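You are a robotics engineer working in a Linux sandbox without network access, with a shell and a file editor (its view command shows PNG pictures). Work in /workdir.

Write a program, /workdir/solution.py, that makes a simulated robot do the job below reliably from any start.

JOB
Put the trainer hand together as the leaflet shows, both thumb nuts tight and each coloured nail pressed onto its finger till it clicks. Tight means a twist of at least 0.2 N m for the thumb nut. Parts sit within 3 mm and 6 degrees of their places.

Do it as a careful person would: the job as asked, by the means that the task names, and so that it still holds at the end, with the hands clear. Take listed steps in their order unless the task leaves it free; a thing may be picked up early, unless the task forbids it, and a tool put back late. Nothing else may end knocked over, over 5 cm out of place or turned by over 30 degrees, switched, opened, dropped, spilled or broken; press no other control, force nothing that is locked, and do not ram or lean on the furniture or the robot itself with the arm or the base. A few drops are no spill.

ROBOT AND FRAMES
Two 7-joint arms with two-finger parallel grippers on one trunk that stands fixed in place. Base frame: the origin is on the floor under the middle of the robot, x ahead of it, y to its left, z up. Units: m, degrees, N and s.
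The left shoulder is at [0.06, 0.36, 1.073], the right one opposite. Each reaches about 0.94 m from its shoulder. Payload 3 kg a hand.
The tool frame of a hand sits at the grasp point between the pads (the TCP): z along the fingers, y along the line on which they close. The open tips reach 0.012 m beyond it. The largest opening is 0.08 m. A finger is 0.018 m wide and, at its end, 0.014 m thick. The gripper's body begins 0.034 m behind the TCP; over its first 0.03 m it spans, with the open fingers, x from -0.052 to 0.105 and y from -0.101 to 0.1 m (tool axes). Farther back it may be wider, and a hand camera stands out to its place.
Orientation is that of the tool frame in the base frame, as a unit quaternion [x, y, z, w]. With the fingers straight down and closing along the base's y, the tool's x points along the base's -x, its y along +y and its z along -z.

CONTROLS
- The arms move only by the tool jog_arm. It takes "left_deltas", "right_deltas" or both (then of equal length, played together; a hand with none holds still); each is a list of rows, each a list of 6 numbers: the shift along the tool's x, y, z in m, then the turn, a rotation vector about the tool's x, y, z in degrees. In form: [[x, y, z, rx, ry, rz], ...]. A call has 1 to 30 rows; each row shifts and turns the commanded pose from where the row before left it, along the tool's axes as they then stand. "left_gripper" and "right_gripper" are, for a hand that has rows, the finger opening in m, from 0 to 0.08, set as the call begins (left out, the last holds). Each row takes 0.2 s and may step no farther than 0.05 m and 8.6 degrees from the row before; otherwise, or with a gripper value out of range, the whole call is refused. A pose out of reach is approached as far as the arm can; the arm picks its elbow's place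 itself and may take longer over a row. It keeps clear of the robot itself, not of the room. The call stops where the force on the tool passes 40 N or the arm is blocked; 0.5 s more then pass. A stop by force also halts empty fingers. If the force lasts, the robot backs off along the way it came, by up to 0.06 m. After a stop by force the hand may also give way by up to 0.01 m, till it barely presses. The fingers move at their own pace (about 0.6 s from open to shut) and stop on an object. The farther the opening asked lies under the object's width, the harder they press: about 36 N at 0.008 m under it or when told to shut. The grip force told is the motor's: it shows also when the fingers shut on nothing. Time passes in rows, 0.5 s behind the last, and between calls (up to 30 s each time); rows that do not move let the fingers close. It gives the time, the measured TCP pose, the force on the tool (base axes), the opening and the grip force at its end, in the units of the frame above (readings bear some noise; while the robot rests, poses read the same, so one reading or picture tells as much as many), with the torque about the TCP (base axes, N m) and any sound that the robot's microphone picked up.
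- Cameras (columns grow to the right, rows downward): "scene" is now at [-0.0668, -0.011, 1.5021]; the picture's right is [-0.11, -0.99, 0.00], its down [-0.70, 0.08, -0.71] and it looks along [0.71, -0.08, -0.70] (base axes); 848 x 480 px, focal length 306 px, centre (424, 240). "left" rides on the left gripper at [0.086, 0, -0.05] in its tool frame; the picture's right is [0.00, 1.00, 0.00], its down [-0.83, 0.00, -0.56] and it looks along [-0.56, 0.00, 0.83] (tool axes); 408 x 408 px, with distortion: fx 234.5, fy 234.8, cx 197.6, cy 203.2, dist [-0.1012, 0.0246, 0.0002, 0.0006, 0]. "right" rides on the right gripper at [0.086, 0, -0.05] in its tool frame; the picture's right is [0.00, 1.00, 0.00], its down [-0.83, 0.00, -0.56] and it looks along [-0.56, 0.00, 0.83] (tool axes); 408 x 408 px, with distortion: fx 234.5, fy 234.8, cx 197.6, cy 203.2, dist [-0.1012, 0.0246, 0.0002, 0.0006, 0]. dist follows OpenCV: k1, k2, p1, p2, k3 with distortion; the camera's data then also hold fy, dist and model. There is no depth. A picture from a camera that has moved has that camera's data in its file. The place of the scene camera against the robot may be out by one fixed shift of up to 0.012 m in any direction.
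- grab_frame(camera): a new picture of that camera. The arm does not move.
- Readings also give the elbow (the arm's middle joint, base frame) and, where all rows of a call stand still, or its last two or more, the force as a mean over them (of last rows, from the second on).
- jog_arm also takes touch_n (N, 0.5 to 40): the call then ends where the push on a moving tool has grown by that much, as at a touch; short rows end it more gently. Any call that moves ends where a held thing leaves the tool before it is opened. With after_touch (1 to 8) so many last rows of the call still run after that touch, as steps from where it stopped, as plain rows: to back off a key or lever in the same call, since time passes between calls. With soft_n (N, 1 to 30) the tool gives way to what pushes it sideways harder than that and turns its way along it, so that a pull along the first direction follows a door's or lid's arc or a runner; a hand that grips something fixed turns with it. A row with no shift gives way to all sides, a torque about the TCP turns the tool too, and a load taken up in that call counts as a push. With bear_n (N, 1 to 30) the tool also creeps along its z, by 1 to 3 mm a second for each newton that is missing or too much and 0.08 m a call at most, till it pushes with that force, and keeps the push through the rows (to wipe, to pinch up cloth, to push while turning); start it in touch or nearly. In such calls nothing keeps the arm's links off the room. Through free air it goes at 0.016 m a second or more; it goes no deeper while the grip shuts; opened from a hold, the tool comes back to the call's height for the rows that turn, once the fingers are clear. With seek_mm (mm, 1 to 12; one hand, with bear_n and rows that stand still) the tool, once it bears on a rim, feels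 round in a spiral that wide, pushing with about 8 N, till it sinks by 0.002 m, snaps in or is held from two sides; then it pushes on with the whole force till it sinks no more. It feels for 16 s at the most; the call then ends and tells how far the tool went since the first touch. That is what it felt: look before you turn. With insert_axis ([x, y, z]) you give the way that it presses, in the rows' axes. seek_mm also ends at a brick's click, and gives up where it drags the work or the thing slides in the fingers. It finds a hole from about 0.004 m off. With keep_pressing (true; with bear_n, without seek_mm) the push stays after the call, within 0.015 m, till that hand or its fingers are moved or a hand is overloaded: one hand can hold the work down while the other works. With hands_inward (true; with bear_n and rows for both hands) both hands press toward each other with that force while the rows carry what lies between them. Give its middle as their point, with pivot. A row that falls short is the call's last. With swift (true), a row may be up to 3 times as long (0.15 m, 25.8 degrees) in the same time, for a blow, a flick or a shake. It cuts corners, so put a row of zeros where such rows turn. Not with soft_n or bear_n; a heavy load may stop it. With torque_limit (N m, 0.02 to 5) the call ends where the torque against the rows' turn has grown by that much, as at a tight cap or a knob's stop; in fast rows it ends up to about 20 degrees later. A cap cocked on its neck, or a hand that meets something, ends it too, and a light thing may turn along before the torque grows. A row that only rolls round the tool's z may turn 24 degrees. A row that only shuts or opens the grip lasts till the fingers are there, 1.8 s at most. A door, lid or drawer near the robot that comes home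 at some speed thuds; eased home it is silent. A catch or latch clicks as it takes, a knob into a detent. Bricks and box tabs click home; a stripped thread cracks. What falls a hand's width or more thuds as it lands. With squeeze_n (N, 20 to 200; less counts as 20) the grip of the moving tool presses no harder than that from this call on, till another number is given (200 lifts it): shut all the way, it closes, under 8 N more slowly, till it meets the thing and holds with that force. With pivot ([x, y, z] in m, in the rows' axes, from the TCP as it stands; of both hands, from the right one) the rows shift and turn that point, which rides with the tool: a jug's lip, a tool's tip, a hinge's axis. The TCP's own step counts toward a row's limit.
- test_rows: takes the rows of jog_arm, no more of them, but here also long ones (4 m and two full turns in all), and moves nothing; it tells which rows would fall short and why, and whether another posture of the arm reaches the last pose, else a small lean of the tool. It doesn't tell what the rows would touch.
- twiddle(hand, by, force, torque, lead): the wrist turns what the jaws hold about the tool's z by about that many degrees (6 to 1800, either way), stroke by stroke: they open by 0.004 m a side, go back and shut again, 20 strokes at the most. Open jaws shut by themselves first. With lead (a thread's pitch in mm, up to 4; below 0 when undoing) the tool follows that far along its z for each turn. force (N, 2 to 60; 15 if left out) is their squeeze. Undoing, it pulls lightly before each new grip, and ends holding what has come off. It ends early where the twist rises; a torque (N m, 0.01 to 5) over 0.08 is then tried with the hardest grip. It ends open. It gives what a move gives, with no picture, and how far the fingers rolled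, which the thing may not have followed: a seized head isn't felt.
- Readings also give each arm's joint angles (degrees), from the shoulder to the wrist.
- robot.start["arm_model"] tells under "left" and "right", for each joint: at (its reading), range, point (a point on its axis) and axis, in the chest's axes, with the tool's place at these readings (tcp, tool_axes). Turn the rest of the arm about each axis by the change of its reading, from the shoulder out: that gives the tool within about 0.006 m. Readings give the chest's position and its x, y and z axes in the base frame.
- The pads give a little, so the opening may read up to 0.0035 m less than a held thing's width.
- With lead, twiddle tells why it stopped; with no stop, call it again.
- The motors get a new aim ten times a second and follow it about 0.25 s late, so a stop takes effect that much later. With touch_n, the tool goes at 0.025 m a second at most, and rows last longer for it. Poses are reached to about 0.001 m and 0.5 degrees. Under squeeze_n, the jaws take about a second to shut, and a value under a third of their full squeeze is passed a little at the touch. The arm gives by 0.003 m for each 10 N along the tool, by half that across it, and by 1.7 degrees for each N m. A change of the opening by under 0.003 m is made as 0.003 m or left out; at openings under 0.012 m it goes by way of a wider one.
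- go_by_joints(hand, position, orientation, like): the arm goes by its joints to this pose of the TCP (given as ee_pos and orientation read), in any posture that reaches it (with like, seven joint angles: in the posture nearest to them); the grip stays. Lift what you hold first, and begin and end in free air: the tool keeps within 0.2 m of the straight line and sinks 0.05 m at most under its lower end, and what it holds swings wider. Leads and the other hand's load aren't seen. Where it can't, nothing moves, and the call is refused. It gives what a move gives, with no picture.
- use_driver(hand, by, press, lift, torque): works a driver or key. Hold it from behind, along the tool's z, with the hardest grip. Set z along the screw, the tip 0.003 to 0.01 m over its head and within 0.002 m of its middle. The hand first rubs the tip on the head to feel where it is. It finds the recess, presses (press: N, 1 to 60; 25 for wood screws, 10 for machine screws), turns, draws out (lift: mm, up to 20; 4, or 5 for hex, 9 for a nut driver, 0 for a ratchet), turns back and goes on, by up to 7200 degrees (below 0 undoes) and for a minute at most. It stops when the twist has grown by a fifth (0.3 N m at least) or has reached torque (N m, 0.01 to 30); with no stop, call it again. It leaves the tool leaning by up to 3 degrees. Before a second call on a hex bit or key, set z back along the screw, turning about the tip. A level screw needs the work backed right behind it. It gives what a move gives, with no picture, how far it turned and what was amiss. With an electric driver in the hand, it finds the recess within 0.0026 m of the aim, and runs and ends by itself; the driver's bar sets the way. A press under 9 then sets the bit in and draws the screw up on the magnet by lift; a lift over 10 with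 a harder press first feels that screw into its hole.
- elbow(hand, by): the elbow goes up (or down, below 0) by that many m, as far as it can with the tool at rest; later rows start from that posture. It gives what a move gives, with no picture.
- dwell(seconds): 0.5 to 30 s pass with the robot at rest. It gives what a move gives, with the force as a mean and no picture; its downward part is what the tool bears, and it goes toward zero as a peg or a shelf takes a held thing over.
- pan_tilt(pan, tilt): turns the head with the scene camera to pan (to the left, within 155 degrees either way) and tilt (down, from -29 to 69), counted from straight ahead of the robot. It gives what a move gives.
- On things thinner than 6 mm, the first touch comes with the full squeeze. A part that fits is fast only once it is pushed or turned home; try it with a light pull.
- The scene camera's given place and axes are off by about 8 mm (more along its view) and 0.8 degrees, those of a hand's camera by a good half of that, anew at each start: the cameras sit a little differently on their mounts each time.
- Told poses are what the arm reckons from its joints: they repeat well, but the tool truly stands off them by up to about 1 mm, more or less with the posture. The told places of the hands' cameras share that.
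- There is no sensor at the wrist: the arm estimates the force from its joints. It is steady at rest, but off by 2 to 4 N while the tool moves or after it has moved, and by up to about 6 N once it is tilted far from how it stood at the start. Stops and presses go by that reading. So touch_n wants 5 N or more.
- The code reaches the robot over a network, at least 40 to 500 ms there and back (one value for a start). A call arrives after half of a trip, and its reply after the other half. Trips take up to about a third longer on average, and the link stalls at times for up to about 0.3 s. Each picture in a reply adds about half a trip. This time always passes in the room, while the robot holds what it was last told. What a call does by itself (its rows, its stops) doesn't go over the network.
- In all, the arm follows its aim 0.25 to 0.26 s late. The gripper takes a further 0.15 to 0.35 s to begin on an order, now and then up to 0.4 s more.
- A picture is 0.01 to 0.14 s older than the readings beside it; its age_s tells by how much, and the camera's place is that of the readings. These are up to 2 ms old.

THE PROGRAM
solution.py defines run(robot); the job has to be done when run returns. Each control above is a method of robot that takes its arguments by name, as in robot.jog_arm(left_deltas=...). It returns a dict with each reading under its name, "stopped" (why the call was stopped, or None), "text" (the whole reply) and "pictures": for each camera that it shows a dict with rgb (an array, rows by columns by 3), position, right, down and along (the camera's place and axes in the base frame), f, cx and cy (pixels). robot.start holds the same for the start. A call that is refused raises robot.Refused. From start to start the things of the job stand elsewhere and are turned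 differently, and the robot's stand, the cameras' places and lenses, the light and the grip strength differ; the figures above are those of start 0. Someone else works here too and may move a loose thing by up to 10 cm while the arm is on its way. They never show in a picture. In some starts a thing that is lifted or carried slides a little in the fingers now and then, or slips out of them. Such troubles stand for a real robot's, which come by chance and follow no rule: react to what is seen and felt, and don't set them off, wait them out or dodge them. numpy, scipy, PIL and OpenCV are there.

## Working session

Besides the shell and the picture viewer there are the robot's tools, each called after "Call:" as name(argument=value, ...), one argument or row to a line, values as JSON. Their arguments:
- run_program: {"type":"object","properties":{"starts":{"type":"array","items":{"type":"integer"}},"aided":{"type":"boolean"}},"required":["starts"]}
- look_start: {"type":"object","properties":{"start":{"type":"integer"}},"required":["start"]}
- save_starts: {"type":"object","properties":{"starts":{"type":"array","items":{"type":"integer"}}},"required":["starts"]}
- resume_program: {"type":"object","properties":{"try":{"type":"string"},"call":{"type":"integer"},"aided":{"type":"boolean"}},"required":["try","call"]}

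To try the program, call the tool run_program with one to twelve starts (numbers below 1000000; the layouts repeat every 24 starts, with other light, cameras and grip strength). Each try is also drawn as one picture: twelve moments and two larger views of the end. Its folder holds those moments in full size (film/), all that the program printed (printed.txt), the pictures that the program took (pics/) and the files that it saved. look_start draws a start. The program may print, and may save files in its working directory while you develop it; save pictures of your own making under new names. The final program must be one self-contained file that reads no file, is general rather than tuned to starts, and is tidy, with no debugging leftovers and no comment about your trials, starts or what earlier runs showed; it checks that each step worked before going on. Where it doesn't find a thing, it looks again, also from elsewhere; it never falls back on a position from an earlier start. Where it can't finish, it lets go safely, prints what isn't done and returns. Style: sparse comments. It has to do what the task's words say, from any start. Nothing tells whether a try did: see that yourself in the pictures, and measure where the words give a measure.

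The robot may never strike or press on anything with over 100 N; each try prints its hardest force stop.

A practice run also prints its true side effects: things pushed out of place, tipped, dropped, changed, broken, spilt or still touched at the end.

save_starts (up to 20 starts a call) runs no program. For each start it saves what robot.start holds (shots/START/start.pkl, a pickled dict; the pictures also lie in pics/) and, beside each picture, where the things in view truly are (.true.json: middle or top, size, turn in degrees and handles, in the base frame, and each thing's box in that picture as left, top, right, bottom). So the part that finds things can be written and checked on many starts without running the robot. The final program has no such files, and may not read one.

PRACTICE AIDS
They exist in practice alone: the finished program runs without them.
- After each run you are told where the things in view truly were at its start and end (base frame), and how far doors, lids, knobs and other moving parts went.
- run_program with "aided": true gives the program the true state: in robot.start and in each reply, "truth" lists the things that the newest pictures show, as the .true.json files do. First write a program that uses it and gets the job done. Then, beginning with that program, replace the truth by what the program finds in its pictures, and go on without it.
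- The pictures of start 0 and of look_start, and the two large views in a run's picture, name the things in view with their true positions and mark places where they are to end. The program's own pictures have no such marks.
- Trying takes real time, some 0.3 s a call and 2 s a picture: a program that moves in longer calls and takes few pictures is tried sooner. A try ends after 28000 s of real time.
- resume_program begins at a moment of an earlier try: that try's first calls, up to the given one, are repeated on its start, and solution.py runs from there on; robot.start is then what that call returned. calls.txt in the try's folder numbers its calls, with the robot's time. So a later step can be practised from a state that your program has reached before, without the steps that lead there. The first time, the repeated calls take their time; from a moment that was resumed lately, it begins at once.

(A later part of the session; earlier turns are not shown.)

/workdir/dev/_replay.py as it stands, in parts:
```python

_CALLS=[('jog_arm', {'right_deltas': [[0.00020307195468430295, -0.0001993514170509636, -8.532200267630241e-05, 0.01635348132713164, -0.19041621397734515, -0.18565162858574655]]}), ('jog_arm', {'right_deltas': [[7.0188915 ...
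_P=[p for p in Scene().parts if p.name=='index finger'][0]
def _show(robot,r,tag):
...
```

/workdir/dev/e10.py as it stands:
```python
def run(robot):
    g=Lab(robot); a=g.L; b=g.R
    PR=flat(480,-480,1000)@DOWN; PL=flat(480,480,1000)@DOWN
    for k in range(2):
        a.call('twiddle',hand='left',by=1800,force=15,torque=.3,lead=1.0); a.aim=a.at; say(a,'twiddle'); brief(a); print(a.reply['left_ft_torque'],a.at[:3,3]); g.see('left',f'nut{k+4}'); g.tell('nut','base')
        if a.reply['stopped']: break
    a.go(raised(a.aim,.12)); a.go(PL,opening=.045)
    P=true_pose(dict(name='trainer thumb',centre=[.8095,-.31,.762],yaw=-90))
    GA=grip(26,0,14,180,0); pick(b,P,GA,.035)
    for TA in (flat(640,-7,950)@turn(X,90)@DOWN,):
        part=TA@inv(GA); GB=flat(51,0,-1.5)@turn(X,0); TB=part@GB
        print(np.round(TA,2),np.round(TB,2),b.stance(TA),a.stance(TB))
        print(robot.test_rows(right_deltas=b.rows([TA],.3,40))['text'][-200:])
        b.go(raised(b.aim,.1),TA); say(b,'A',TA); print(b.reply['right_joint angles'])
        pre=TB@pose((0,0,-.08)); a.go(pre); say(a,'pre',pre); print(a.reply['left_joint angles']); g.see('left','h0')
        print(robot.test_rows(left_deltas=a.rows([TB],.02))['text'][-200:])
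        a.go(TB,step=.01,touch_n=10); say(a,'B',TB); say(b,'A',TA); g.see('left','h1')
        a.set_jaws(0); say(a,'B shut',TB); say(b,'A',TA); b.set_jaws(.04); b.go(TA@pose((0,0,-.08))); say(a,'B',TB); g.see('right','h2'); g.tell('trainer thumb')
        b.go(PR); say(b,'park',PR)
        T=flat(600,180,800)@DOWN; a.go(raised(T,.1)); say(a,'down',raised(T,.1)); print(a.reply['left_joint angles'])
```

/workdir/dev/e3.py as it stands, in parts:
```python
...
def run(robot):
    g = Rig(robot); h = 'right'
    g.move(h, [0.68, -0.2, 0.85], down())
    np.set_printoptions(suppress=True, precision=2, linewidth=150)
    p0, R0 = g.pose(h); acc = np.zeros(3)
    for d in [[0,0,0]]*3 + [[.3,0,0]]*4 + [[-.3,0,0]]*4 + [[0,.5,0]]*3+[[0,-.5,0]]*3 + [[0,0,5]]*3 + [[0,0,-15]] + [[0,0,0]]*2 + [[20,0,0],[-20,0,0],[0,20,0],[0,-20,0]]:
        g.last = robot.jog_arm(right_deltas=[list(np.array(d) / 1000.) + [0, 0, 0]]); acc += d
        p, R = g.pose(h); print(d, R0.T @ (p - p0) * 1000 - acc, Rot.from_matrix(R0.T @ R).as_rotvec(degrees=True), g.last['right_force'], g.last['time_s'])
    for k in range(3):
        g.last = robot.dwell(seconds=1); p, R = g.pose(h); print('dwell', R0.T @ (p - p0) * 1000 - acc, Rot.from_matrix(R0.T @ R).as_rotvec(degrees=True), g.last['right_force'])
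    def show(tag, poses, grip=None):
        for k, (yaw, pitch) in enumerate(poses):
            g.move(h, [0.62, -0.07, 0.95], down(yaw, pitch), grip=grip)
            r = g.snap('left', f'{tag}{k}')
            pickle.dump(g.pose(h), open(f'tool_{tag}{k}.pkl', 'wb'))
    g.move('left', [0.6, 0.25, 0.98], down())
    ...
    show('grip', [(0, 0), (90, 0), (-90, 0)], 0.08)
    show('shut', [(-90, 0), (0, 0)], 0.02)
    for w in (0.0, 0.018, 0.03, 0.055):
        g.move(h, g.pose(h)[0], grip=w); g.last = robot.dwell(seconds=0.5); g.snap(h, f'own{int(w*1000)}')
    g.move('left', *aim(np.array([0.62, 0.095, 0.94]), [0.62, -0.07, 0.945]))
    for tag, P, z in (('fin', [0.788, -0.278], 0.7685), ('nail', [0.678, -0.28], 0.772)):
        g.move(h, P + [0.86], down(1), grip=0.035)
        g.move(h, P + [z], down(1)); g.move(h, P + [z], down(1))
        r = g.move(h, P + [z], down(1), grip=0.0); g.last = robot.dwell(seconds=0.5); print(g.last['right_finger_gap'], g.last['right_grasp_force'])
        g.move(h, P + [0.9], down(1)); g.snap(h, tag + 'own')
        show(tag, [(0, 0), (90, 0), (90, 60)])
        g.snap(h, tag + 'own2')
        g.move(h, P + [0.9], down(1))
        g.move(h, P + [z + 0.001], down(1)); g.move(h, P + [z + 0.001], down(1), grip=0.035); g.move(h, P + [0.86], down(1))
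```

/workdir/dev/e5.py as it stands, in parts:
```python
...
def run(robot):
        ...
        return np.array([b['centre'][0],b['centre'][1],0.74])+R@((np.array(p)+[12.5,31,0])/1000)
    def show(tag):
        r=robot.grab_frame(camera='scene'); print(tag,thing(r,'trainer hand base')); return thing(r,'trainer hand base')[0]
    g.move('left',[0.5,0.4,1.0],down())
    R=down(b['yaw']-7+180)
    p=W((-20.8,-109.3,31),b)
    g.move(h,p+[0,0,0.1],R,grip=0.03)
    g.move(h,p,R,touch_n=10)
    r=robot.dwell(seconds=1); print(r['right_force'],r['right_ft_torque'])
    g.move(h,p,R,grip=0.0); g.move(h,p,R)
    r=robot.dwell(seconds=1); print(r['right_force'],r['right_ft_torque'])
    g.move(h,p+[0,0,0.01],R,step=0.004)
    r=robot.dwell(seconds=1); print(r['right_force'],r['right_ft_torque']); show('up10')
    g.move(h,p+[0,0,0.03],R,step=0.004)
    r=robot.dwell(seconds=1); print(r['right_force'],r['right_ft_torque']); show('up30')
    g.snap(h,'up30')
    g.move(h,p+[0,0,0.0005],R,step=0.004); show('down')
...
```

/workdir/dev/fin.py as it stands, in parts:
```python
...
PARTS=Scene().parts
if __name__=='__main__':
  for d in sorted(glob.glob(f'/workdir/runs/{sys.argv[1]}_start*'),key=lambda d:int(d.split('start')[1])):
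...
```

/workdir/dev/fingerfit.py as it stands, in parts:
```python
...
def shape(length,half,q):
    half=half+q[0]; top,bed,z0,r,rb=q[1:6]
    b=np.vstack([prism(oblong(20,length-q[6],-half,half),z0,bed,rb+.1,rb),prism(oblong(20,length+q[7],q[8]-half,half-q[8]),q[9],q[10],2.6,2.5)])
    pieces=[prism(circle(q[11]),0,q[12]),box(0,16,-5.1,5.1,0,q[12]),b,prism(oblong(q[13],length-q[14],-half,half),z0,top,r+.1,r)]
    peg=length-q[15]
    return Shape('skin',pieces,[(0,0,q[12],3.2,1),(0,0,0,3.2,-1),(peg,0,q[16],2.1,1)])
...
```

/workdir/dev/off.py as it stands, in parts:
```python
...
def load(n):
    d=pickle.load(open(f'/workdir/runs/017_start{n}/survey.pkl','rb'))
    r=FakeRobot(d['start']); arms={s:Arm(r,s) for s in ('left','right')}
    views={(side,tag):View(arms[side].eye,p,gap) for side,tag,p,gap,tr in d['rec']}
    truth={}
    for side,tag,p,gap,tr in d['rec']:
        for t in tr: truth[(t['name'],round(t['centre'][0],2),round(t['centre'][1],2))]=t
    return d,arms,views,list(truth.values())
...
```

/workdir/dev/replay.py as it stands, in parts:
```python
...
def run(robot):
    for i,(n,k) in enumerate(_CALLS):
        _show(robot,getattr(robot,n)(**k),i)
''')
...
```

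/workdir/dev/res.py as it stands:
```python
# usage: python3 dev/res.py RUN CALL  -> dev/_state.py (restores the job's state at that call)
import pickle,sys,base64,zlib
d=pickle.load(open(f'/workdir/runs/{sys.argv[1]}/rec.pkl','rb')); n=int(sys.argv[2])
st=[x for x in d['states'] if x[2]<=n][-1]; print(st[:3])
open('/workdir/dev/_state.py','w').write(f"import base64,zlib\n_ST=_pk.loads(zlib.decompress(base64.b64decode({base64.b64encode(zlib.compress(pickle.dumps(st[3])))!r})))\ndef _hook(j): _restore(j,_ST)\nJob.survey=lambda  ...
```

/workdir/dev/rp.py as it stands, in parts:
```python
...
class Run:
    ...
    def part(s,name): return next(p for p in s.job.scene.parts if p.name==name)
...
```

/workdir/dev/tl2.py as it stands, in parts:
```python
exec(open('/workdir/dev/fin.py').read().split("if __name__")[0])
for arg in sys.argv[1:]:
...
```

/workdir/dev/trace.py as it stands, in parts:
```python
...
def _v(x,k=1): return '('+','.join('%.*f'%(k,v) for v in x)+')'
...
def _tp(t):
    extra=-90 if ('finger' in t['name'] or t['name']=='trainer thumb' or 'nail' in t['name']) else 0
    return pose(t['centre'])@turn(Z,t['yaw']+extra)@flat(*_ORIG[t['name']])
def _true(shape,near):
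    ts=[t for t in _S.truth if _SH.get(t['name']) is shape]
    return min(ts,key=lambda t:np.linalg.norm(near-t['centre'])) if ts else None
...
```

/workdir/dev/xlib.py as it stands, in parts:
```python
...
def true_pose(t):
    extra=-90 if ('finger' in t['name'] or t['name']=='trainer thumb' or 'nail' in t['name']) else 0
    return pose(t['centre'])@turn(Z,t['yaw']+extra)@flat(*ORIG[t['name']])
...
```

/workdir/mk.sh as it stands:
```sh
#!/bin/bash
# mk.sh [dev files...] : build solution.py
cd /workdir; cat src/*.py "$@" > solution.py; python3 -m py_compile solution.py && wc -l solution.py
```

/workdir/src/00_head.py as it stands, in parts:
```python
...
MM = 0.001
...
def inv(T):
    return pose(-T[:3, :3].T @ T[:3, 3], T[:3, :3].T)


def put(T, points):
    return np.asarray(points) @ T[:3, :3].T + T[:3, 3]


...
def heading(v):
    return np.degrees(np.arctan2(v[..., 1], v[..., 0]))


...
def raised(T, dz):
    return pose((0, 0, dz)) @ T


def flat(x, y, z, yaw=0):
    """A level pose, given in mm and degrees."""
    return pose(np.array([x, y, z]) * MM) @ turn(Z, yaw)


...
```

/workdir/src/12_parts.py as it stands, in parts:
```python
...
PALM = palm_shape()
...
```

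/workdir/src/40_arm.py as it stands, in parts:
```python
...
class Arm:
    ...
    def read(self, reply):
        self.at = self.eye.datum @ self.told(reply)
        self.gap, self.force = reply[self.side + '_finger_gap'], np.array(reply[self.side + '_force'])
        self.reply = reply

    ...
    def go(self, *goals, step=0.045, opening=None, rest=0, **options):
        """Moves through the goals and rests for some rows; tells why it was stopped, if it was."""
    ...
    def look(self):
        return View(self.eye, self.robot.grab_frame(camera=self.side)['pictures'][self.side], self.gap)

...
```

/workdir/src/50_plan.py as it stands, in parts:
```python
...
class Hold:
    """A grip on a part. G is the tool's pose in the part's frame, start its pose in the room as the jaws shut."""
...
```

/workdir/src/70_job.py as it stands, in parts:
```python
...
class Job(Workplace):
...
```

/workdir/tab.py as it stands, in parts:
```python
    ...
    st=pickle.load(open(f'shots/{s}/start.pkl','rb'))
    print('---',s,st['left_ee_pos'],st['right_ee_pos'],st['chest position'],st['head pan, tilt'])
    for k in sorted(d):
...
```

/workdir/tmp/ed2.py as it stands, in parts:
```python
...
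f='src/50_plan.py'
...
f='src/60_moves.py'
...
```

Call:
resume_program(
  try="026_start67",
  call=881,
  aided=true,
)

```text
start 67: the program ran to its end; ended at 1696 s after 24 calls; force stops 0; side effects: none; picture: runs/028_start67/film.png
truly, at the start (base frame, m): trainer hand base middle [0.778, -0.013, 0.777], turned 6.0 degrees; hand cushion middle [0.83, 0.168, 0.76], turned -90.0 degrees; trainer palm middle [0.828, 0.257, 0.766], turned -90.0 degrees; trainer hand back middle [0.828, 0.358, 0.76], turned -90.0 degrees; wrist cuff middle [0.619, 0.17, 0.75], turned -94.0 degrees; trainer thumb middle [0.805, -0.344, 0.762], turned -87.0 degrees; trainer medium finger middle [0.797, -0.195, 0.763], turned -87.0 degrees; trainer long finger middle [0.626, -0.396, 0.747], turned -1.0 degrees; trainer medium finger middle [0.837, -0.402, 0.761], turned 97.0 degrees; trainer short finger middle [0.848, -0.25, 0.759], turned -58.0 degrees; thumb nut middle [0.687, 0.42, 0.747], turned 122.0 degrees; thumb nut middle [0.729, 0.164, 0.755], turned 75.0 degrees; purple trainer nail middle [0.694, -0.301, 0.763], turned -87.0 degrees; red trainer nail middle [0.7, -0.401, 0.763], turned -87.0 degrees; teal trainer nail middle [0.688, -0.201, 0.763], turned -87.0 degrees; yellow trainer nail middle [0.691, -0.251, 0.763], turned -87.0 degrees
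truly, at the end (base frame, m): trainer hand base middle [0.718, -0.032, 0.777], turned 6.0 degrees; hand cushion middle [0.724, 0.019, 0.759], turned 6.0 degrees; trainer palm middle [0.72, 0.018, 0.775], turned 6.0 degrees; trainer hand back middle [0.72, 0.018, 0.791], turned 6.0 degrees; wrist cuff middle [0.721, 0.056, 0.791], turned 6.0 degrees; trainer thumb middle [0.656, -0.018, 0.781], turned -52.0 degrees; trainer medium finger middle [0.749, -0.065, 0.781], turned 14.0 degrees; trainer long finger middle [0.719, -0.075, 0.781], turned 0.0 degrees; trainer medium finger middle [0.687, -0.07, 0.781], turned -16.0 degrees; trainer short finger middle [0.776, -0.052, 0.781], turned 28.0 degrees; thumb nut middle [0.721, 0.057, 0.808], turned 92.0 degrees; thumb nut middle [0.727, 0.001, 0.803], turned 42.0 degrees; purple trainer nail middle [0.633, -0.036, 0.788], turned -52.0 degrees; red trainer nail middle [0.68, -0.104, 0.79], turned -15.0 degrees; teal trainer nail middle [0.718, -0.118, 0.788], turned -1.0 degrees; yellow trainer nail middle [0.691, -0.251, 0.763], turned -87.0 degrees
0 (69.5,0.0,31.8) F (4,-2,1) M (0.02,0.43,0.24) g14.9   eye(0.7,-0.6,-0.5) y-1 t0 nail(67.2,-0.3,18.1) y-1 t1
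1 (69.9,0.0,30.3) F (2,1,-0) M (-0.20,0.24,0.19) g14.9   eye(0.7,-0.6,-0.5) y-1 t0 nail(67.2,-0.3,17.1) y-1 t1
2 (69.4,0.5,28.1) F (3,0,6) M (-0.13,0.31,0.23) g14.9   eye(-0.5,0.1,-0.5) y-1 t0 nail(66.9,0.7,14.1) y-1 t1
3 (69.4,0.6,28.0) F (3,0,10) M (-0.14,0.36,0.22) g14.9   eye(-0.6,-0.5,-0.5) y0 t0 nail(66.9,0.7,14.1) y-1 t1
4 (69.5,0.9,26.8) F (5,-0,10) M (-0.03,0.46,0.30) g14.9   eye(-0.6,-0.5,-0.5) y0 t0 nail(66.9,0.6,13.1) y0 t6
5 (69.4,0.9,26.8) F (4,-1,12) M (-0.03,0.44,0.30) g14.9   eye(-0.6,-0.5,-0.5) y0 t0 nail(66.9,0.6,13.1) y0 t6
6 (69.4,1.0,26.8) F (5,-3,16) M (-0.06,0.40,0.30) g14.9   eye(-0.6,-0.5,-0.5) y0 t0 nail(66.9,0.6,13.1) y0 t6
7 (69.4,1.0,26.8) F (7,-4,20) M (-0.09,0.38,0.32) g14.9   eye(-0.6,-0.5,-0.5) y0 t0 nail(66.9,0.6,13.1) y0 t6
8 (70.4,-0.2,26.9) F (-0,-1,-0) M (0.04,0.00,0.24) g14.9   eye(0.7,-0.6,-0.5) y-1 t0 nail(67.2,-0.4,13.1) y0 t6
9 (70.4,-0.2,26.9) F (-0,-1,-0) M (0.03,-0.01,0.24) g20.8   eye(0.7,-0.6,-0.5) y-1 t0 nail(67.9,0.8,13.1) y0 t14
10 (70.4,-1.0,51.7) F (1,1,1) M (-0.14,0.11,0.19) g20.8   eye(0.7,-0.6,-0.5) y-1 t0 nail(67.9,0.8,13.1) y0 t14
11 (84.0,45.3,65.3) F (1,2,0) M (-0.24,0.16,0.30) g79.8   eye(0.7,-0.6,-0.5) y-1 t0 nail(67.9,0.8,13.1) y0 t14
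```

```bash
cd /workdir && cat > /tmp/a.py <<'EOF'
exec(open('/workdir/dev/fin.py').read().split("if __name__")[0])
rec=pickle.load(open('/workdir/runs/026_start67/rec.pkl','rb'))['rec']; p=[p for p in PARTS if p.name=='index finger'][0]
palm=[t for t in rec[880][2]['truth'] if t['name']=='trainer palm'][0]; S=true_pose(palm)@inv(p.host.drawn)@p.drawn
for i in range(877,892):
    n,k,r=rec[i]
    if n=='jog_arm': print(i+1,_v(put(inv(S),r['right_ee_pos'])/MM),_v(S[:3,:3].T@r['right_force'],0),_v(S[:3,:3].T@r['right_ft_torque'],2),_v(np.sum(k['right_deltas'],0)[:3]/MM),len(k['right_deltas']),r['right_finger_gap'],r['right_joint angles'])
    else: print([(t['name'],t['centre'],t['yaw']) for t in r['truth'] if 'red' in t['name'] or 'palm' in t['name']])
EOF
python3 /tmp/a.py; tail -5 runs/028_start67/calls.txt; sed -n 878,884p runs/028_start67/calls.txt
```

```text
878 (352.7,98.4,14.6) (-1,2,-2) (-0.26,-0.07,0.16) (-0.3,-0.0,-15.0) 4 0.0149 [-5.3, 39.7, 1.8, 105.7, -1.9, 33.5, -6.1]
879 (352.6,98.1,48.2) (2,0,-1) (-0.13,0.18,0.12) (-0.7,-0.1,-33.9) 2 0.0149 [-5.4, 35.7, 1.9, 106.8, -1.8, 36.5, -6.2]
880 (69.6,0.0,31.9) (2,1,1) (-0.14,0.28,0.17) (-146.0,240.4,16.7) 12 0.0149 [6.3, 43.9, 18.3, 97.4, -19.0, 41.6, -40.0]
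[('trainer palm', [0.72, 0.018, 0.775], 6.0), ('red trainer nail', [0.679, -0.103, 0.795], -16.0)]
882 (69.7,0.1,31.7) (4,-2,1) (0.02,0.42,0.24) (0.2,-0.2,-0.1) 1 0.0149 [6.2, 43.9, 18.3, 97.4, -19.1, 41.6, -40.5]
883 (70.5,0.3,29.8) (2,0,2) (-0.07,0.24,0.25) (0.1,0.0,1.5) 4 0.0149 [6.2, 44.0, 18.3, 97.4, -19.1, 41.4, -40.5]
884 (71.1,0.5,25.3) (4,1,1) (-0.04,0.21,0.18) (0.0,0.0,4.5) 7 0.0149 [6.2, 44.5, 18.1, 97.3, -19.3, 41.1, -40.4]
885 (71.0,0.5,25.0) (5,2,4) (-0.09,0.16,0.21) (0.0,0.0,2.3) 3 0.0149 [6.3, 44.5, 18.0, 97.3, -19.3, 40.9, -40.4]
886 (71.0,0.7,24.8) (5,1,7) (0.01,0.15,0.22) (0.0,0.0,1.4) 3 0.0149 [6.3, 44.6, 18.0, 97.3, -19.3, 40.8, -40.4]
887 (70.9,1.0,24.8) (5,0,8) (0.01,0.15,0.22) (0.0,0.0,0.8) 3 0.0149 [6.3, 44.6, 18.0, 97.3, -19.3, 40.8, -40.4]
888 (70.8,1.2,24.5) (6,-1,12) (-0.00,0.13,0.22) (0.0,0.0,2.5) 3 0.0149 [6.3, 44.7, 18.0, 97.2, -19.4, 40.8, -40.4]
889 (71.6,1.2,23.7) (9,-4,14) (0.04,0.22,0.25) (0.0,0.0,1.9) 3 0.0149 [6.3, 44.7, 18.0, 97.2, -19.4, 40.7, -40.4]
890 (71.3,0.4,25.5) (6,2,-3) (-0.04,0.20,0.12) (-0.0,-0.0,-10.3) 3 0.0149 [6.4, 44.4, 18.0, 97.3, -19.3, 41.2, -40.2]
891 (71.4,0.8,25.0) (3,-1,2) (0.03,0.33,0.22) (0.0,0.0,0.0) 1 0.0208 [6.4, 44.5, 17.9, 97.2, -19.3, 41.2, -40.3]
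892 (70.7,-0.8,51.1) (2,-1,-0) (0.08,0.30,0.15) (-0.1,0.0,-25.0) 2 0.0208 [5.8, 41.6, 18.8, 98.1, -18.4, 43.2, -40.6]
901 1692.7 s grab_frame
902 1693.8 s jog_arm
903 1694.0 s grab_frame
904 1696.1 s jog_arm
905 1696.2 s grab_frame
878 1673.1 s jog_arm
879 1674.2 s jog_arm
880 1677.2 s jog_arm
881 1677.4 s grab_frame
882 1678.3 s jog_arm
883 1678.5 s grab_frame
884 1680.0 s jog_arm
```

```bash
cd /workdir && sed -i 's/        _show(robot,getattr(robot,n)(\*\*k),i)/        r=getattr(robot,n)(**k)\n        if i+{a}+1>=_FROM: _show(robot,r,i+{a}+1)\n        else: print(i+{a}+1,r[{side!r}+"_ee_pos"])/' dev/replay.py && sed -i 's/^_CALLS=/_FROM={int(sys.argv[5])}\n_CALLS=/' dev/replay.py && python3 dev/replay.py 026_start67 881 891 'index finger' 888 && ./mk.sh dev/trace.py dev/_replay.py; python3 - <<'EOF'
import pickle
rec=pickle.load(open('/workdir/runs/026_start67/rec.pkl','rb'))['rec']
for i in range(881,888): print(i+1,rec[i][2]['right_ee_pos'])
EOF
```

```text
10 right
2153 solution.py
882 [0.68, -0.101, 0.8058]
883 [0.68, -0.1019, 0.8039]
884 [0.6801, -0.1025, 0.7994]
885 [0.6801, -0.1024, 0.7991]
886 [0.6803, -0.1024, 0.7989]
887 [0.6806, -0.1024, 0.7989]
888 [0.6808, -0.1024, 0.7986]
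```

Call:
resume_program(
  try="026_start67",
  call=881,
  aided=true,
)

```text
start 67: the program ran to its end; ended at 1692 s after 14 calls; force stops 0; side effects: none; picture: runs/029_start67/film.png
truly, at the start (base frame, m): trainer hand base middle [0.778, -0.013, 0.777], turned 6.0 degrees; hand cushion middle [0.83, 0.168, 0.76], turned -90.0 degrees; trainer palm middle [0.828, 0.257, 0.766], turned -90.0 degrees; trainer hand back middle [0.828, 0.358, 0.76], turned -90.0 degrees; wrist cuff middle [0.619, 0.17, 0.75], turned -94.0 degrees; trainer thumb middle [0.805, -0.344, 0.762], turned -87.0 degrees; trainer medium finger middle [0.797, -0.195, 0.763], turned -87.0 degrees; trainer long finger middle [0.626, -0.396, 0.747], turned -1.0 degrees; trainer medium finger middle [0.837, -0.402, 0.761], turned 97.0 degrees; trainer short finger middle [0.848, -0.25, 0.759], turned -58.0 degrees; thumb nut middle [0.687, 0.42, 0.747], turned 122.0 degrees; thumb nut middle [0.729, 0.164, 0.755], turned 75.0 degrees; purple trainer nail middle [0.694, -0.301, 0.763], turned -87.0 degrees; red trainer nail middle [0.7, -0.401, 0.763], turned -87.0 degrees; teal trainer nail middle [0.688, -0.201, 0.763], turned -87.0 degrees; yellow trainer nail middle [0.691, -0.251, 0.763], turned -87.0 degrees
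truly, at the end (base frame, m): trainer hand base middle [0.718, -0.032, 0.777], turned 6.0 degrees; hand cushion middle [0.724, 0.019, 0.759], turned 6.0 degrees; trainer palm middle [0.72, 0.018, 0.775], turned 6.0 degrees; trainer hand back middle [0.72, 0.018, 0.791], turned 6.0 degrees; wrist cuff middle [0.721, 0.056, 0.791], turned 6.0 degrees; trainer thumb middle [0.656, -0.018, 0.781], turned -52.0 degrees; trainer medium finger middle [0.749, -0.065, 0.781], turned 14.0 degrees; trainer long finger middle [0.719, -0.075, 0.781], turned 0.0 degrees; trainer medium finger middle [0.688, -0.07, 0.781], turned -15.0 degrees; trainer short finger middle [0.776, -0.052, 0.781], turned 28.0 degrees; thumb nut middle [0.721, 0.057, 0.808], turned 92.0 degrees; thumb nut middle [0.727, 0.001, 0.803], turned 42.0 degrees; purple trainer nail middle [0.633, -0.036, 0.788], turned -52.0 degrees; red trainer nail middle [0.68, -0.104, 0.79], turned -16.0 degrees; teal trainer nail middle [0.718, -0.118, 0.788], turned -1.0 degrees; yellow trainer nail middle [0.691, -0.251, 0.763], turned -87.0 degrees
882 [0.6799, -0.1008, 0.8058]
883 [0.68, -0.1012, 0.8043]
884 [0.6805, -0.101, 0.8023]
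885 [0.6805, -0.101, 0.8021]
886 [0.6808, -0.1009, 0.801]
887 [0.6808, -0.1009, 0.801]
888 (69.3,0.9,26.9) F (4,-3,17) M (-0.06,0.14,0.28) g14.9   eye(-0.6,-0.5,-0.5) y0 t0 nail(66.9,0.6,13.1) y0 t6
889 (69.2,1.0,26.9) F (5,-5,21) M (-0.08,0.12,0.30) g14.9   eye(-0.6,-0.5,-0.5) y0 t0 nail(66.9,0.6,13.1) y0 t6
890 (70.5,0.4,27.1) F (0,0,0) M (-0.13,0.10,0.21) g14.9   eye(0.4,-0.2,-0.5) y0 t0 nail(68.1,-0.1,13.1) y0 t6
891 (70.5,0.4,27.1) F (0,0,0) M (-0.13,0.09,0.21) g20.8   eye(0.4,-0.2,-0.5) y0 t0 nail(67.9,0.9,13.1) y-1 t13
```

```bash
cd /workdir && ls dev; for f in dev/x2.py dev/x3.py dev/x4.py; do echo "## $f"; cat $f | cut -c1-220; done; grep -l "seek_mm" runs/*/solution.py runs/*/*.py 2>/dev/null | head -40 | tr '\n' ' '; ls runs/008_start* runs/029_start67
```

```text
_replay.py
_state.py
c1.py
e1.py
e10.py
e11.py
e2.py
e3.py
e4.py
e5.py
e6.py
e7.py
e8.py
e9.py
fin.py
fingerfit.py
geo.py
handfit.py
hist.py
lib0.py
m1.py
m2.py
m3.py
m4.py
mont.py
nailfit.py
nails.py
off.py
only.py
poses5.pkl
replay.py
res.py
rp.py
shapes_fit.py
sub.py
sum.py
t1.py
t10.py
t11.py
t12.py
t13.py
t14.py
t15.py
t16.py
t17.py
t2.py
t3.py
t4.py
t5.py
t6.py
t7.py
t8.py
t9.py
tl.py
tl2.py
trace.py
v5.pkl
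x1.py
x2.py
x3.py
x4.py
xlib.py
## dev/x2.py
def _exp(j):
    j.survey(); sc=j.scene
    real=sc.base; sc.base=real
    for p in sc.parts:
        if not (p.is_finger or p.shape is CUSHION): continue
        def ok():
            sc.base=pose(base_shift(sc,j.arms))@real
            try: return j.plan(p)[0]
            finally: sc.base=real
        def easy(): return p.T is not None and p.T[2,2]>.95 and any(h.square for h in j.plan(p)[1])
        if easy(): continue
        _say('PART',p.name)
        for k in range(7):
            try:
                j.locate(p)
                if easy(): break
                if j.plan(p)[0]: break
                j.bring(p)
            except (Trouble,Lost) as e:
                _say('EXC',e); j.recover()
                if isinstance(e,Lost): break
    p=sc.steps[2][4]
    if not _S.wipes: return
    for p,angle in ((p,90),(p,0),(sc.steps[6][2],90),(sc.steps[5][0],0)):
        j.locate(p); rel=j.relief(p)
        for a in (angle,angle+180):
            shift=.02*turn(Z,heading(p.T[:3,0])+a)[:3,0]
            n=is_clear(sc,rel,p,shift) and wipe(j.arms,p,shift,pose(shift)@p.T,rel)
            if n: j.nudge(p,n); j.locate(p); break
Job.assemble=_exp
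_S.wipes=False
_nudge=Job.nudge
def _n2(j,p,n):
    go=Arm.go
    def spy(a,*g,**k):
        r=go(a,*g,**k)
        if 'touch_n' in k or 'bear_n' in k: _say('   went',_v((a.at[:3,3]-n.start[:3,3])/MM),'F',_v(a.force,0))
        return r
    Arm.go=spy
    try: _nudge(j,p,n)
    finally: Arm.go=go
Job.nudge=_n2
## dev/x3.py
_po=Job.press_on; _press=Job.press; _seen=set()
def _po2(j,h):
    k=j.scene.steps[6].index(h.part); first=k not in _seen; _seen.add(k)
    if not first: return _po(j,h)
    Job.press=lambda j,a,f,fr,fl:_press(j,a,min(f,6),fr,fl); del PEG_SPOTS[3:]
    try: r=_po(j,h)
    finally: Job.press=_press; PEG_SPOTS[:]=_ALL
    if not r:
        T=j.scene.base@h.part.seat@h.G; h.arm.go(raised(T,.0065),raised(T,.003),step=.003,rest=2); _press(j,h.arm,4,h.arm.force[2],T[2,3]-.004)
    return True
_ALL=list(PEG_SPOTS); Job.press_on=_po2
def _asm(j): j.do_step(j.scene.steps[6][1:4])
Job.assemble=_asm
## dev/x4.py
def _eye(j,h):
    h.arm.look(); f=h.part.host; mid=put(j.scene.base@f.seat,f.shape.centre); t=_true(f.shape,mid); u=_true(PALM,mid)
    if t is None or u is None: return None,'?'
    S=_tp(u)@inv(f.host.drawn)@f.drawn; O=inv(S)@_tp(t); L=f.shape.centre[0]/MM
    return O,'eye%s mid z%.1f yaw%.1f tilt%d'%(_v(O[:2,3]/MM),O[2,3]/MM,heading(O[:3,0]),t['tilt'])
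def _po2(j,h):
    k=j.scene.steps[6].index(h.part); arm=h.arm; S=j.scene.base@h.part.seat
    at=lambda x,y,z: S@flat(x,y,z)@h.G
    arm.go(at(0,0,6.5),rest=3); F0=arm.force.copy(); _say('X start',h.part.name,_eye(j,h)[1])
    def show(tag):
        O,s=_eye(j,h); _say('X',tag,'nail',_v(put(inv(S),(arm.at@inv(h.G))[:3,3])/MM),'F',_v(S[:3,:3].T@(arm.force-F0),0),s)
        return O is not None and np.linalg.norm(O[:2,3])>.003
    def trial(x,y,force,drag):
        arm.go(at(x,y,6.5),at(x,y,2),step=.005,rest=2); _press(j,arm,force,F0[2],S[2,3]-.01); bad=show('press %s,%s'%(x,y))
        for d in drag:
            if bad: break
            arm.go(pose(S[:3,:3]@np.r_[d,0]*MM)@arm.aim,rest=2); bad=show(' drag %s'%(d,))
        arm.go(raised(arm.aim,at(0,0,6.5)[2,3]-arm.aim[2,3]),step=.005,rest=2)
        return show('  up') or bad
    plans={1:[(3.5,0,8,[]),(3.5,0,16,[]),(-3.5,0,16,[]),(0,3.5,16,[]),(0,-3.5,16,[])],
           2:[(3.5,0,12,[(0,1),(0,1),(0,1),(0,-3),(0,-2),(0,-1)])],
           3:[(-3.5,0,12,[(-1,0),(-1,0),(-1,0),(-1,0)]),(3.5,0,12,[(1,0),(1,0),(1,0),(1,0)])],
           4:[(3.5,0,25,[]),(3,2,25,[]),(-3,-2,25,[])]}
    for t in plans[k]:
        if trial(*t): break
    return _po(j,h)
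_po=Job.press_on; _press=Job.press.__closure__ and [c.cell_contents for c in Job.press.__closure__ if getattr(c.cell_contents,'__name__','')=='press'][0]
Job.press_on=_po2
def _asm(j):
    for p in j.scene.steps[6][1:]: j.locate(p); j.bring(p)
Job.assemble=_asm
runs/009_start13/solution.py runs/010_start13/solution.py runs/011_start13/solution.py runs/011_start37/solution.py runs/012_start13/solution.py runs/013_start13/solution.py runs/014_start13/solution.py runs/015_start13/solution.py runs/016_start13/solution.py runs/017_start0/solution.py runs/017_start10/solution.py runs/017_start14/solution.py runs/017_start16/solution.py runs/017_start17/solution.py runs/017_start19/solution.py runs/017_start2/solution.py runs/017_start23/solution.py runs/017_start3/solution.py runs/017_start5/solution.py runs/017_start7/solution.py runs/017_start8/solution.py runs/019_start13/solution.py runs/019_start2/solution.py runs/020_start10/solution.py runs/020_start13/solution.py runs/020_start17/solution.py runs/020_start19/solution.py runs/020_start2/solution.py runs/020_start7/solution.py runs/021_start2/solution.py runs/022_start0/solution.py runs/022_start17/solution.py runs/022_start2/solution.py runs/022_start21/solution.py runs/022_start3/solution.py runs/022_start5/solution.py runs/022_start8/solution.py runs/023_start1/solution.py runs/023_start13/solution.py runs/023_start2/solution.py runs/008_start0:
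calls.txt
film.png
printed.txt
snap_up30.pkl
snap_up30.png
solution.py

runs/029_start67:
calls.txt
film
film.png
pics
printed.txt
solution.py
```

```bash
cd /workdir && for r in 004 005 006 007 008; do for d in runs/${r}_start*; do echo "## $d $(grep -c seek_mm $d/solution.py)"; grep -n seek $d/solution.py | cut -c1-200 | head -4; grep -i -n "seek\|spiral\|sank\|felt" $d/printed.txt | cut -c1-260 | head -8; done; done; grep -h "bear_n': 8" runs/02*/trace.txt | cut -c1-260 | head -8; cat src/32_scene.py
```

```text
## runs/004_start0 0
## runs/005_start0 0
## runs/006_start0 0
## runs/007_start0 0
## runs/008_start0 0
 143   300     ~ jog_arm {'bear_n': 8} row 2 (right hand): it sank and bears again, or is held from two sides  F (1,0,-1) z47.3 gap17.0 [[-0.003, -0.002, -0.001]]
 292   568     ~ jog_arm {'bear_n': 8} row 2 (left hand): it sank and bears again, or is held from two sides  F (-0,-2,3) z80.7 gap23.5 [[-0.0014, 0.0032, -0.0072]]
 412  1029     ~ jog_arm {'bear_n': 8} row 2 (left hand): it sank and bears again, or is held from two sides  F (-1,-1,3) z82.8 gap25.3 [[-0.0008, 0.0027, -0.0074]]
 140   260     ~ jog_arm {'bear_n': 8} row 2 (left hand): it sank and bears again, or is held from two sides  F (0,-0,1) z50.6 gap16.8 [[-0.0016, -0.0019, -0.0095]]
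 190   330     ~ jog_arm {'bear_n': 8} row 2 (right hand): it sank and bears again, or is held from two sides  F (-1,0,2) z52.0 gap16.4 [[0.0, 0.0002, -0.0145]]
 242   406     ~ jog_arm {'bear_n': 8} row 2 (right hand): it sank and bears again, or is held from two sides  F (-2,1,2) z51.4 gap16.6 [[0.0012, -0.0002, -0.0142]]
  75   142     ~ jog_arm {'bear_n': 8} row 2 (left hand): it sank and bears again, or is held from two sides  F (0,-1,-1) z31.4 gap52.6 [[-0.0006, 0.0001, -0.0446]]
 154   255     ~ jog_arm {'bear_n': 8} row 2 (right hand): it sank and bears again, or is held from two sides  F (1,2,2) z50.1 gap16.8 [[-0.0033, -0.0001, -0.014]]


class Part:
    """drawn is its place by the leaflet and placed where it came to sit, both in the frame of the base.

    entry is how far above its place it meets its stud or pin, host the part that carries that pin.
    T is its pose while it is loose, last where it was when that got lost, fast whether it is screwed or clicked on.
    """

    def __init__(self, name, shape, drawn, entry=0, host=None):
        self.name, self.shape, self.drawn, self.entry, self.host = name, shape, drawn, entry * MM, host
        self.placed, self.T, self.last = drawn, None, None
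        self.mounted, self.fast, self.tried = False, False, []
        self.is_finger, self.is_nail = shape in FINGERS.values(), shape in NAILS.values()

    def put_at(self, T):
        twin = copy.copy(self)
        twin.T, twin.tried = T, []
        return twin

    @property
    def seat(self):
        """Where it has to go as its host sits."""
        if self.host is None:
            return self.drawn
        T = self.host.placed @ inv(self.host.drawn) @ self.drawn
        return T if self.is_nail else pose(T[:3, 3], self.drawn[:3, :3])

    @property
    def centre(self):
        return put(self.T, self.shape.centre)

    @property
    def family(self):
        return self.shape.colour, self.is_finger


def kit():
    """The leaflet's steps in their order, each with its parts."""
    def on_studs(name, shape, z, stud=None):
        top = STUD_TOPS[1 if stud is None else stud] - (CUFF_DEPTH if shape is CUFF else 0)
        return Part(name, shape, flat(0, STUD_GAP * (stud or 0), z), top - z)

    palm, fingers, nails = on_studs('palm', PALM, PALM_Z), [], []
    for name, (pin, angle, length, half, colour) in DIGITS.items():
        finger = Part(name, FINGERS[length, half], flat(*pin, FINGER_Z, angle), PIN_TOP - FINGER_Z, palm)
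        nails.append(Part(colour + ' nail', NAILS[colour], finger.drawn @ flat(length - PEG_FROM_TIP, 0, BED_Z + 0.6), 2, finger))
        fingers.append(finger)
    return [[on_studs('cushion', CUSHION, CUSHION_Z)], [palm], fingers,
            [on_studs('back', BACK, BACK_Z)], [on_studs('cuff', CUFF, BACK_TOP - CUFF_DEPTH, 1)],
            [on_studs('front nut', NUT, BACK_TOP, 0), on_studs('rear nut', NUT, BACK_TOP + 4.4, 1)], nails]


class Scene:
    """What is known of the table and the things on it."""

    def __init__(self):
        self.edge, self.base, self.boards = None, None, {}
        self.steps = kit()
        self.parts = [part for step in self.steps for part in step]

    def assembly(self):
        return [(BASE, ALONE)] + [(part.shape, part.placed) for part in self.parts if part.mounted]

    def loose(self, *without):
        return [(part.shape, part.T) for part in self.parts if part.T is not None and not part.mounted and part not in without]

    def things(self, *without):
        built = [] if self.base is None else [(shape, self.base @ seat) for shape, seat in self.assembly()]
        return built + list(self.boards.items()) + self.loose(*without)

    def around(self, point, shape, *without):
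        return [(s, T) for s, T in self.things(*without) if s.colour != 'board'
                and np.linalg.norm(put(T, s.centre) - point) < s.radius + shape.radius + 0.02]

    def top(self):
        return XS[:, None] > (np.polyval(self.edge, YS) - 0.01 if self.edge is not None else 0.55 + 0 * YS)

    def on_table(self, points):
        """Which points lie safely within the table's edges."""
        x, y = points[..., 0], points[..., 1]
        span = np.vstack([put(T, shape.corners) for shape, T in [(BASE, self.base), *self.boards.items()]])[:, 1]
        return (x > np.polyval(self.edge, y) + 0.012) & (y > span.min() - 0.125) & (y < span.max() + 0.125)

    def fit_base(self, views, sigma, others):
        members = [(shape, T) for shape, T in self.assembly() if shape in (BASE, CUSHION, PALM, BACK)]
        small = [(shape, self.base @ T) for shape, T in self.assembly()[1:] if shape not in (CUSHION, PALM, BACK)]
        return Fit(members, self.base, views, sigma, CLOSE, small + others)

    def find_base(self, views):
        members = self.assembly()
        fits = [Fit(members, T, views, sigmas((20, 20, 8), (1, 1, 10)), (14, 10, 7, 5, 3, 2))
                for T in hunt(members, views, [TABLE], [], 4, self.top(), margin=6)]
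        best = max(fits, key=lambda fit: fit.score, default=None)
        if best is None or best.score < 0.42:
            return False
        self.base = levelled(best.T, TABLE)
        return True

    def find_boards(self, views):
        for shape, side in zip(BOARDS, (1, -1)):
            where = self.top() & (side * (YS - self.base[1, 3]) > 0.15)
            for T in hunt([(shape, ALONE)], views, [TABLE], [], 1, where, range(-120, -55, 4), 8):
                near = nearest_views(views, T[:3, 3], 4)
                others = [thing for thing in self.things() if thing[0] not in BOARDS]
                fit = Fit([(shape, ALONE)], T, near, sigmas((20, 20, 0.1), (0.01, 0.01, 10)), (14, 9, 5, 3, 2), others)
                if fit.score > 0.3 or shape not in self.boards:
                    self.boards[shape] = fit.T

    def weigh(self, part, T, centre, views, *without):
        near = nearest_views(views, centre)
        if near:
            fit = examine(part.shape, centre, heading(T[:3, 0]), near, self.around(centre, part.shape, *without), (9, 6, 4, 2.5, 1.8))
            if fit.score > 0.3 and fit.area > 60 and TABLE - 0.004 < put(fit.T, part.shape.centre)[2] < TABLE + 0.1:
                return fit
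        return None

    def find_parts(self, views, wanted):
        """Looks for these parts all over the table, large ones first."""
        for part in wanted:
            part.T = None
        for part in sorted(wanted, key=lambda part: -part.shape.radius):
            yaws = [0] if part.shape is NUT else range(0, 360 if part.shape in (PALM, BACK) else 180, 12)
            heights = TABLE + np.array([0.002, 0.018, 0.042])
            sites = hunt([(part.shape, ALONE)], views, heights, self.things(), 3, self.top(), yaws)
            fits = [self.weigh(part, T, put(T, part.shape.centre), views) for T in sites]
            best = max(filter(None, fits), key=lambda fit: fit.merit, default=None)
            if best:
                part.T = best.T
        for family in {part.family for part in wanted}:
            self.tell_apart([part for part in wanted if part.family == family], views)

    def tell_apart(self, parts, views):
        found = [part for part in parts if part.T is not None]
        if len({part.shape for part in parts}) < 2 or not found:
            return
        fits = [[self.weigh(part, site.T, site.centre, views, site) for site in found] for part in parts]
        for part in parts:
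            part.T = None
        for i, j in zip(*linear_sum_assignment([[-fit.merit if fit else 0 for fit in row] for row in fits])):
            if fits[i][j]:
                parts[i].T = fits[i][j].T
```

```bash
cd /workdir && grep -n "^class \|^def " src/50_plan.py && sed -n '/^class Hold/,/^def holds/p' src/50_plan.py && sed -n '/^def wipe/,/^def roll_over/p' src/50_plan.py && cat dev/sub.py
```

```text
9:def lattice(x0, x1, y0, y1, z0, z1, step):
16:def both_jaws(points):
28:def top_view(shape, placed):
43:class Relief:
106:def grips(shape):
122:def fouls(shape, G, gap):
130:def lean(T):
134:def leaned(arm, target, degrees, yaw):
139:def strain(arm, T, per_degree=0.05):
148:class Hold:
162:class Release:
169:def holds(arm, part, relief):
182:def ways_in(part):
192:def best_release(options, base, relief):
216:def flat_places(scene, relief, shape, margin=8):
229:def rights_itself(shape):
234:def needs_turning(hold):
238:def put_downs(hold, places, relief, near, upright):
257:def clash(hold, G, width):
264:def counter_hold(hold, taker):
277:def giving_pose(arm):
284:class Nudge:
293:def is_clear(scene, relief, part, shift):
302:def wipe(arms, part, shift, result, relief, by_edge=False):
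323:def roll_over(scene, arms, part, relief):
333:def free_shifts(scene, part, relief):
341:def draw_clear(scene, arms, part, relief, to_beat=np.inf):
367:def base_shift(scene, arms):
class Hold:
    """A grip on a part. G is the tool's pose in the part's frame, start its pose in the room as the jaws shut."""
    arm: Arm
    part: Part
    G: np.ndarray
    width: float
    cost: float
    square: bool = True
    start: np.ndarray = None
    opening: float = 0.0
    room: float = 0.0


@dataclass
class Release:
    """Where a held part is let go (seen from its seat, if it goes there), and how much wider than it the jaws open."""
    goal: np.ndarray
    play: float
    cost: float


def holds(arm, part, relief):
def wipe(arms, part, shift, result, relief, by_edge=False):
    """The best way to stand the shut jaws on top of a part and draw it along; by their rear edge alone they tip it."""
    corners, ahead = put(part.T, part.shape.points), unit(shift)
    top = corners[corners[:, 2] > corners[:, 2].max() - 0.004]
    point = np.r_[(top[:, :2].min(0) + top[:, :2].max(0)) / 2, top[:, 2].max()]
    best = None
    for arm in arms:
        yaws = heading(ahead) + np.arange(0, 360, 90 if by_edge else 15)
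        T = np.array([leaned(arm, point, tilt, yaw) for tilt in range(0, 41, 4) for yaw in yaws])
        tips = TIPS[0] @ T[:, :3, :3].transpose(0, 2, 1)
        lowest = tips[..., 2] < tips[..., 2].min(1, keepdims=True) + MM
        middle = (tips * lowest[..., None]).sum(1) / lowest.sum(1)[:, None]
        rear = np.where(lowest, (tips - middle[:, None]) @ ahead, 0).min(1)
        T[:, :3, 3] = point - middle + np.outer(0.0005 - rear if by_edge else np.minimum(-0.0045 - rear, 0), ahead)
        room = np.min([relief.tool_room(pose(t * shift) @ T, 0) for t in (0, 0.5, 1)], 0)
        cost = np.where(room > 0.0015, strain(arm, T, 0.15) + strain(arm, pose(shift) @ T) + np.maximum(5 - room / MM, 0), np.inf)
        if cost.min() < (best.cost if best else np.inf):
            best = Nudge(arm, T[cost.argmin()], shift, result, cost.min())
    return best


def roll_over(scene, arms, part, relief):
import os; os.chdir('/workdir')
def sub(f,a,b,n=1):
    s=open(f).read(); assert s.count(a)>=1,(f,a); assert n==0 or s.count(a)==1,('many',f,a); open(f,'w').write(s.replace(a,b))
def block(f,a,b,new):
    s=open(f).read(); i=s.index(a); j=s.index(b,i+1) if b else len(s); open(f,'w').write(s[:i]+new+s[j:])
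```

```bash
cd /workdir && python3 - <<'EOF'
import pickle
d=pickle.load(open('/workdir/runs/026_start67/rec.pkl','rb'))
st=[x for x in d['states'] if x[2]<=881][-1]; print(st[:3]); print(st[4].round(5).tolist())
open('dev/x5base.py','w').write(f'''
_G=np.array({st[4].tolist()!r})
def _setup(j):
    arm=j.arms[1]; nail=[p for p in j.scene.parts if p.name=='red nail'][0]
    h=Hold(arm,nail,_G,.0152,0); arm.load=h; nail.T=None; arm.settled=8
    return arm,nail,h,j.scene.base@nail.seat
def _truth(j,h):
    h.arm.look(); f=h.part.host; mid=put(j.scene.base@f.seat,f.shape.centre); t=_true(f.shape,mid); u=_true(PALM,mid); n=_true(h.part.shape,mid)
    S=_tp(u)@inv(f.host.drawn)@f.drawn; O=inv(S)@_tp(t); N=inv(_tp(t)@inv(f.drawn)@h.part.drawn)@_tp(n)
    return 'eye%s y%.0f t%d | nail%s y%.0f t%d'%(_v(O[:3,3]/MM),heading(O[:3,0]),t['tilt'],_v(N[:3,3]/MM),heading(N[:3,0]),n['tilt'])
def _asm(j): _exp(j,*_setup(j))
Job.assemble=_asm; Job.leave=lambda j:None
''')
EOF
python3 dev/res.py 026_start67 881
cat > dev/x5.py <<'EOF'
def _exp(j,arm,nail,h,S):
    at=lambda x,y,z: S@flat(x,y,z)@h.G
    now=lambda: put(inv(S),(arm.at@inv(h.G))[:3,3])/MM
    arm.go(at(0,0,6.5),rest=3); print(_v(now()),_truth(j,h))
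    for y in (0,1.2,-1.2,2.5):
        s=''
        for x in (4,3,2,1.5,1,0.5,0,-1,-2):
            arm.go(raised(arm.aim,at(0,0,6.5)[2,3]-arm.aim[2,3]),at(x,y,6.5),rest=3); free=arm.force[2]
            z=6.5
            while arm.force[2]-free<3 and z>-3:
                z-=1.2; arm.go(at(x,y,z),rest=2)
            p=now(); s+=' (%.1f,%.1f)%.1f/%.0f'%(p[0],p[1],p[2]+.285*(arm.force[2]-free),arm.force[2]-free)
        arm.go(raised(arm.aim,at(0,0,6.5)[2,3]-arm.aim[2,3]),at(0,0,6.5),rest=3)
        print('y',y,s); print(_v(now()),_truth(j,h))
EOF
./mk.sh dev/trace.py dev/_state.py dev/x5base.py dev/x5.py
```

```text
('look_in_hand', 'red nail', 880)
[[1.0, 0.0, 0.0, 0.002], [0.0, -1.0, 0.0, 0.0], [0.0, 0.0, -1.0, 0.0128], [0.0, 0.0, 0.0, 1.0]]
('look_in_hand', 'red nail', 880)
2165 solution.py
```

Call:
resume_program(
  try="026_start67",
  call=881,
  aided=true,
)

```text
start 67: the program ran to its end; ended at 1942 s after 197 calls; force stops 0; side effects: hand nail1 is still touched; picture: runs/030_start67/film.png
truly, at the start (base frame, m): trainer hand base middle [0.778, -0.013, 0.777], turned 6.0 degrees; hand cushion middle [0.83, 0.168, 0.76], turned -90.0 degrees; trainer palm middle [0.828, 0.257, 0.766], turned -90.0 degrees; trainer hand back middle [0.828, 0.358, 0.76], turned -90.0 degrees; wrist cuff middle [0.619, 0.17, 0.75], turned -94.0 degrees; trainer thumb middle [0.805, -0.344, 0.762], turned -87.0 degrees; trainer medium finger middle [0.797, -0.195, 0.763], turned -87.0 degrees; trainer long finger middle [0.626, -0.396, 0.747], turned -1.0 degrees; trainer medium finger middle [0.837, -0.402, 0.761], turned 97.0 degrees; trainer short finger middle [0.848, -0.25, 0.759], turned -58.0 degrees; thumb nut middle [0.687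, 0.42, 0.747], turned 122.0 degrees; thumb nut middle [0.729, 0.164, 0.755], turned 75.0 degrees; purple trainer nail middle [0.694, -0.301, 0.763], turned -87.0 degrees; red trainer nail middle [0.7, -0.401, 0.763], turned -87.0 degrees; teal trainer nail middle [0.688, -0.201, 0.763], turned -87.0 degrees; yellow trainer nail middle [0.691, -0.251, 0.763], turned -87.0 degrees
truly, at the end (base frame, m): trainer hand base middle [0.718, -0.032, 0.777], turned 6.0 degrees; hand cushion middle [0.724, 0.019, 0.759], turned 6.0 degrees; trainer palm middle [0.72, 0.018, 0.775], turned 6.0 degrees; trainer hand back middle [0.72, 0.018, 0.791], turned 6.0 degrees; wrist cuff middle [0.721, 0.056, 0.791], turned 6.0 degrees; trainer thumb middle [0.656, -0.018, 0.781], turned -52.0 degrees; trainer medium finger middle [0.749, -0.065, 0.781], turned 14.0 degrees; trainer long finger middle [0.719, -0.075, 0.781], turned 0.0 degrees; trainer medium finger middle [0.688, -0.069, 0.781], turned -15.0 degrees; trainer short finger middle [0.776, -0.052, 0.781], turned 28.0 degrees; thumb nut middle [0.721, 0.057, 0.808], turned 92.0 degrees; thumb nut middle [0.727, 0.001, 0.803], turned 42.0 degrees; purple trainer nail middle [0.633, -0.036, 0.788], turned -51.0 degrees; red trainer nail middle [0.679, -0.103, 0.793], turned -15.0 degrees; teal trainer nail middle [0.718, -0.118, 0.788], turned -1.0 degrees; yellow trainer nail middle [0.691, -0.251, 0.763], turned -87.0 degrees
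(-0.2,-0.4,6.7) eye(0.7,-0.6,-0.5) y-1 t0 | nail(-1.0,0.4,6.6) y0 t1
y 0  (3.8,-0.0)4.3/3 (2.3,0.1)3.4/4 (1.8,0.7)3.7/4 (1.8,0.4)3.9/4 (0.8,0.2)3.4/3 (0.5,0.7)3.6/4 (-0.4,0.2)4.6/5 (-1.1,-0.0)5.7/4 (-2.3,0.7)5.8/3
(0.0,0.2,5.6) eye(0.2,0.1,-0.5) y1 t0 | nail(-0.8,-1.6,5.6) y-2 t0
y 1.2  (4.4,1.4)5.0/6 (3.2,1.2)4.7/5 (1.8,1.8)3.5/4 (1.8,1.6)3.5/3 (0.6,1.5)3.3/3 (0.6,1.5)3.2/3 (0.2,1.1)3.3/4 (0.2,2.0)3.6/3 (-0.2,1.7)4.4/6
(0.0,0.7,6.7) eye(-0.5,-1.2,1.5) y1 t2 | nail(-0.1,-0.3,3.6) y-2 t0
y -1.2  (4.0,-0.9)4.6/5 (2.8,-1.1)4.2/4 (1.7,-1.2)3.7/4 (1.2,-0.2)3.7/5 (0.9,-0.8)3.4/3 (0.6,-0.5)3.9/5 (0.3,-0.9)3.9/5 (-0.0,-0.7)3.8/4 (-0.2,-0.4)3.7/3
(-0.0,0.2,5.8) eye(-0.6,-0.5,0.5) y0 t1 | nail(-0.1,0.1,4.6) y0 t0
y 2.5  (3.9,2.7)4.3/4 (2.6,2.7)5.0/6 (1.8,2.6)4.1/3 (1.9,2.6)4.6/5 (0.9,2.6)4.9/3 (0.7,2.6)4.2/4 (-0.3,2.7)4.4/4 (-0.8,2.6)4.7/4 (-2.2,2.7)5.7/5
(0.1,0.4,6.4) eye(-0.6,-0.5,-0.5) y0 t0 | nail(-0.1,0.1,5.6) y0 t0
Not done: red nail, yellow nail
sim 1942 s, cpu 1 s, calls 194
```

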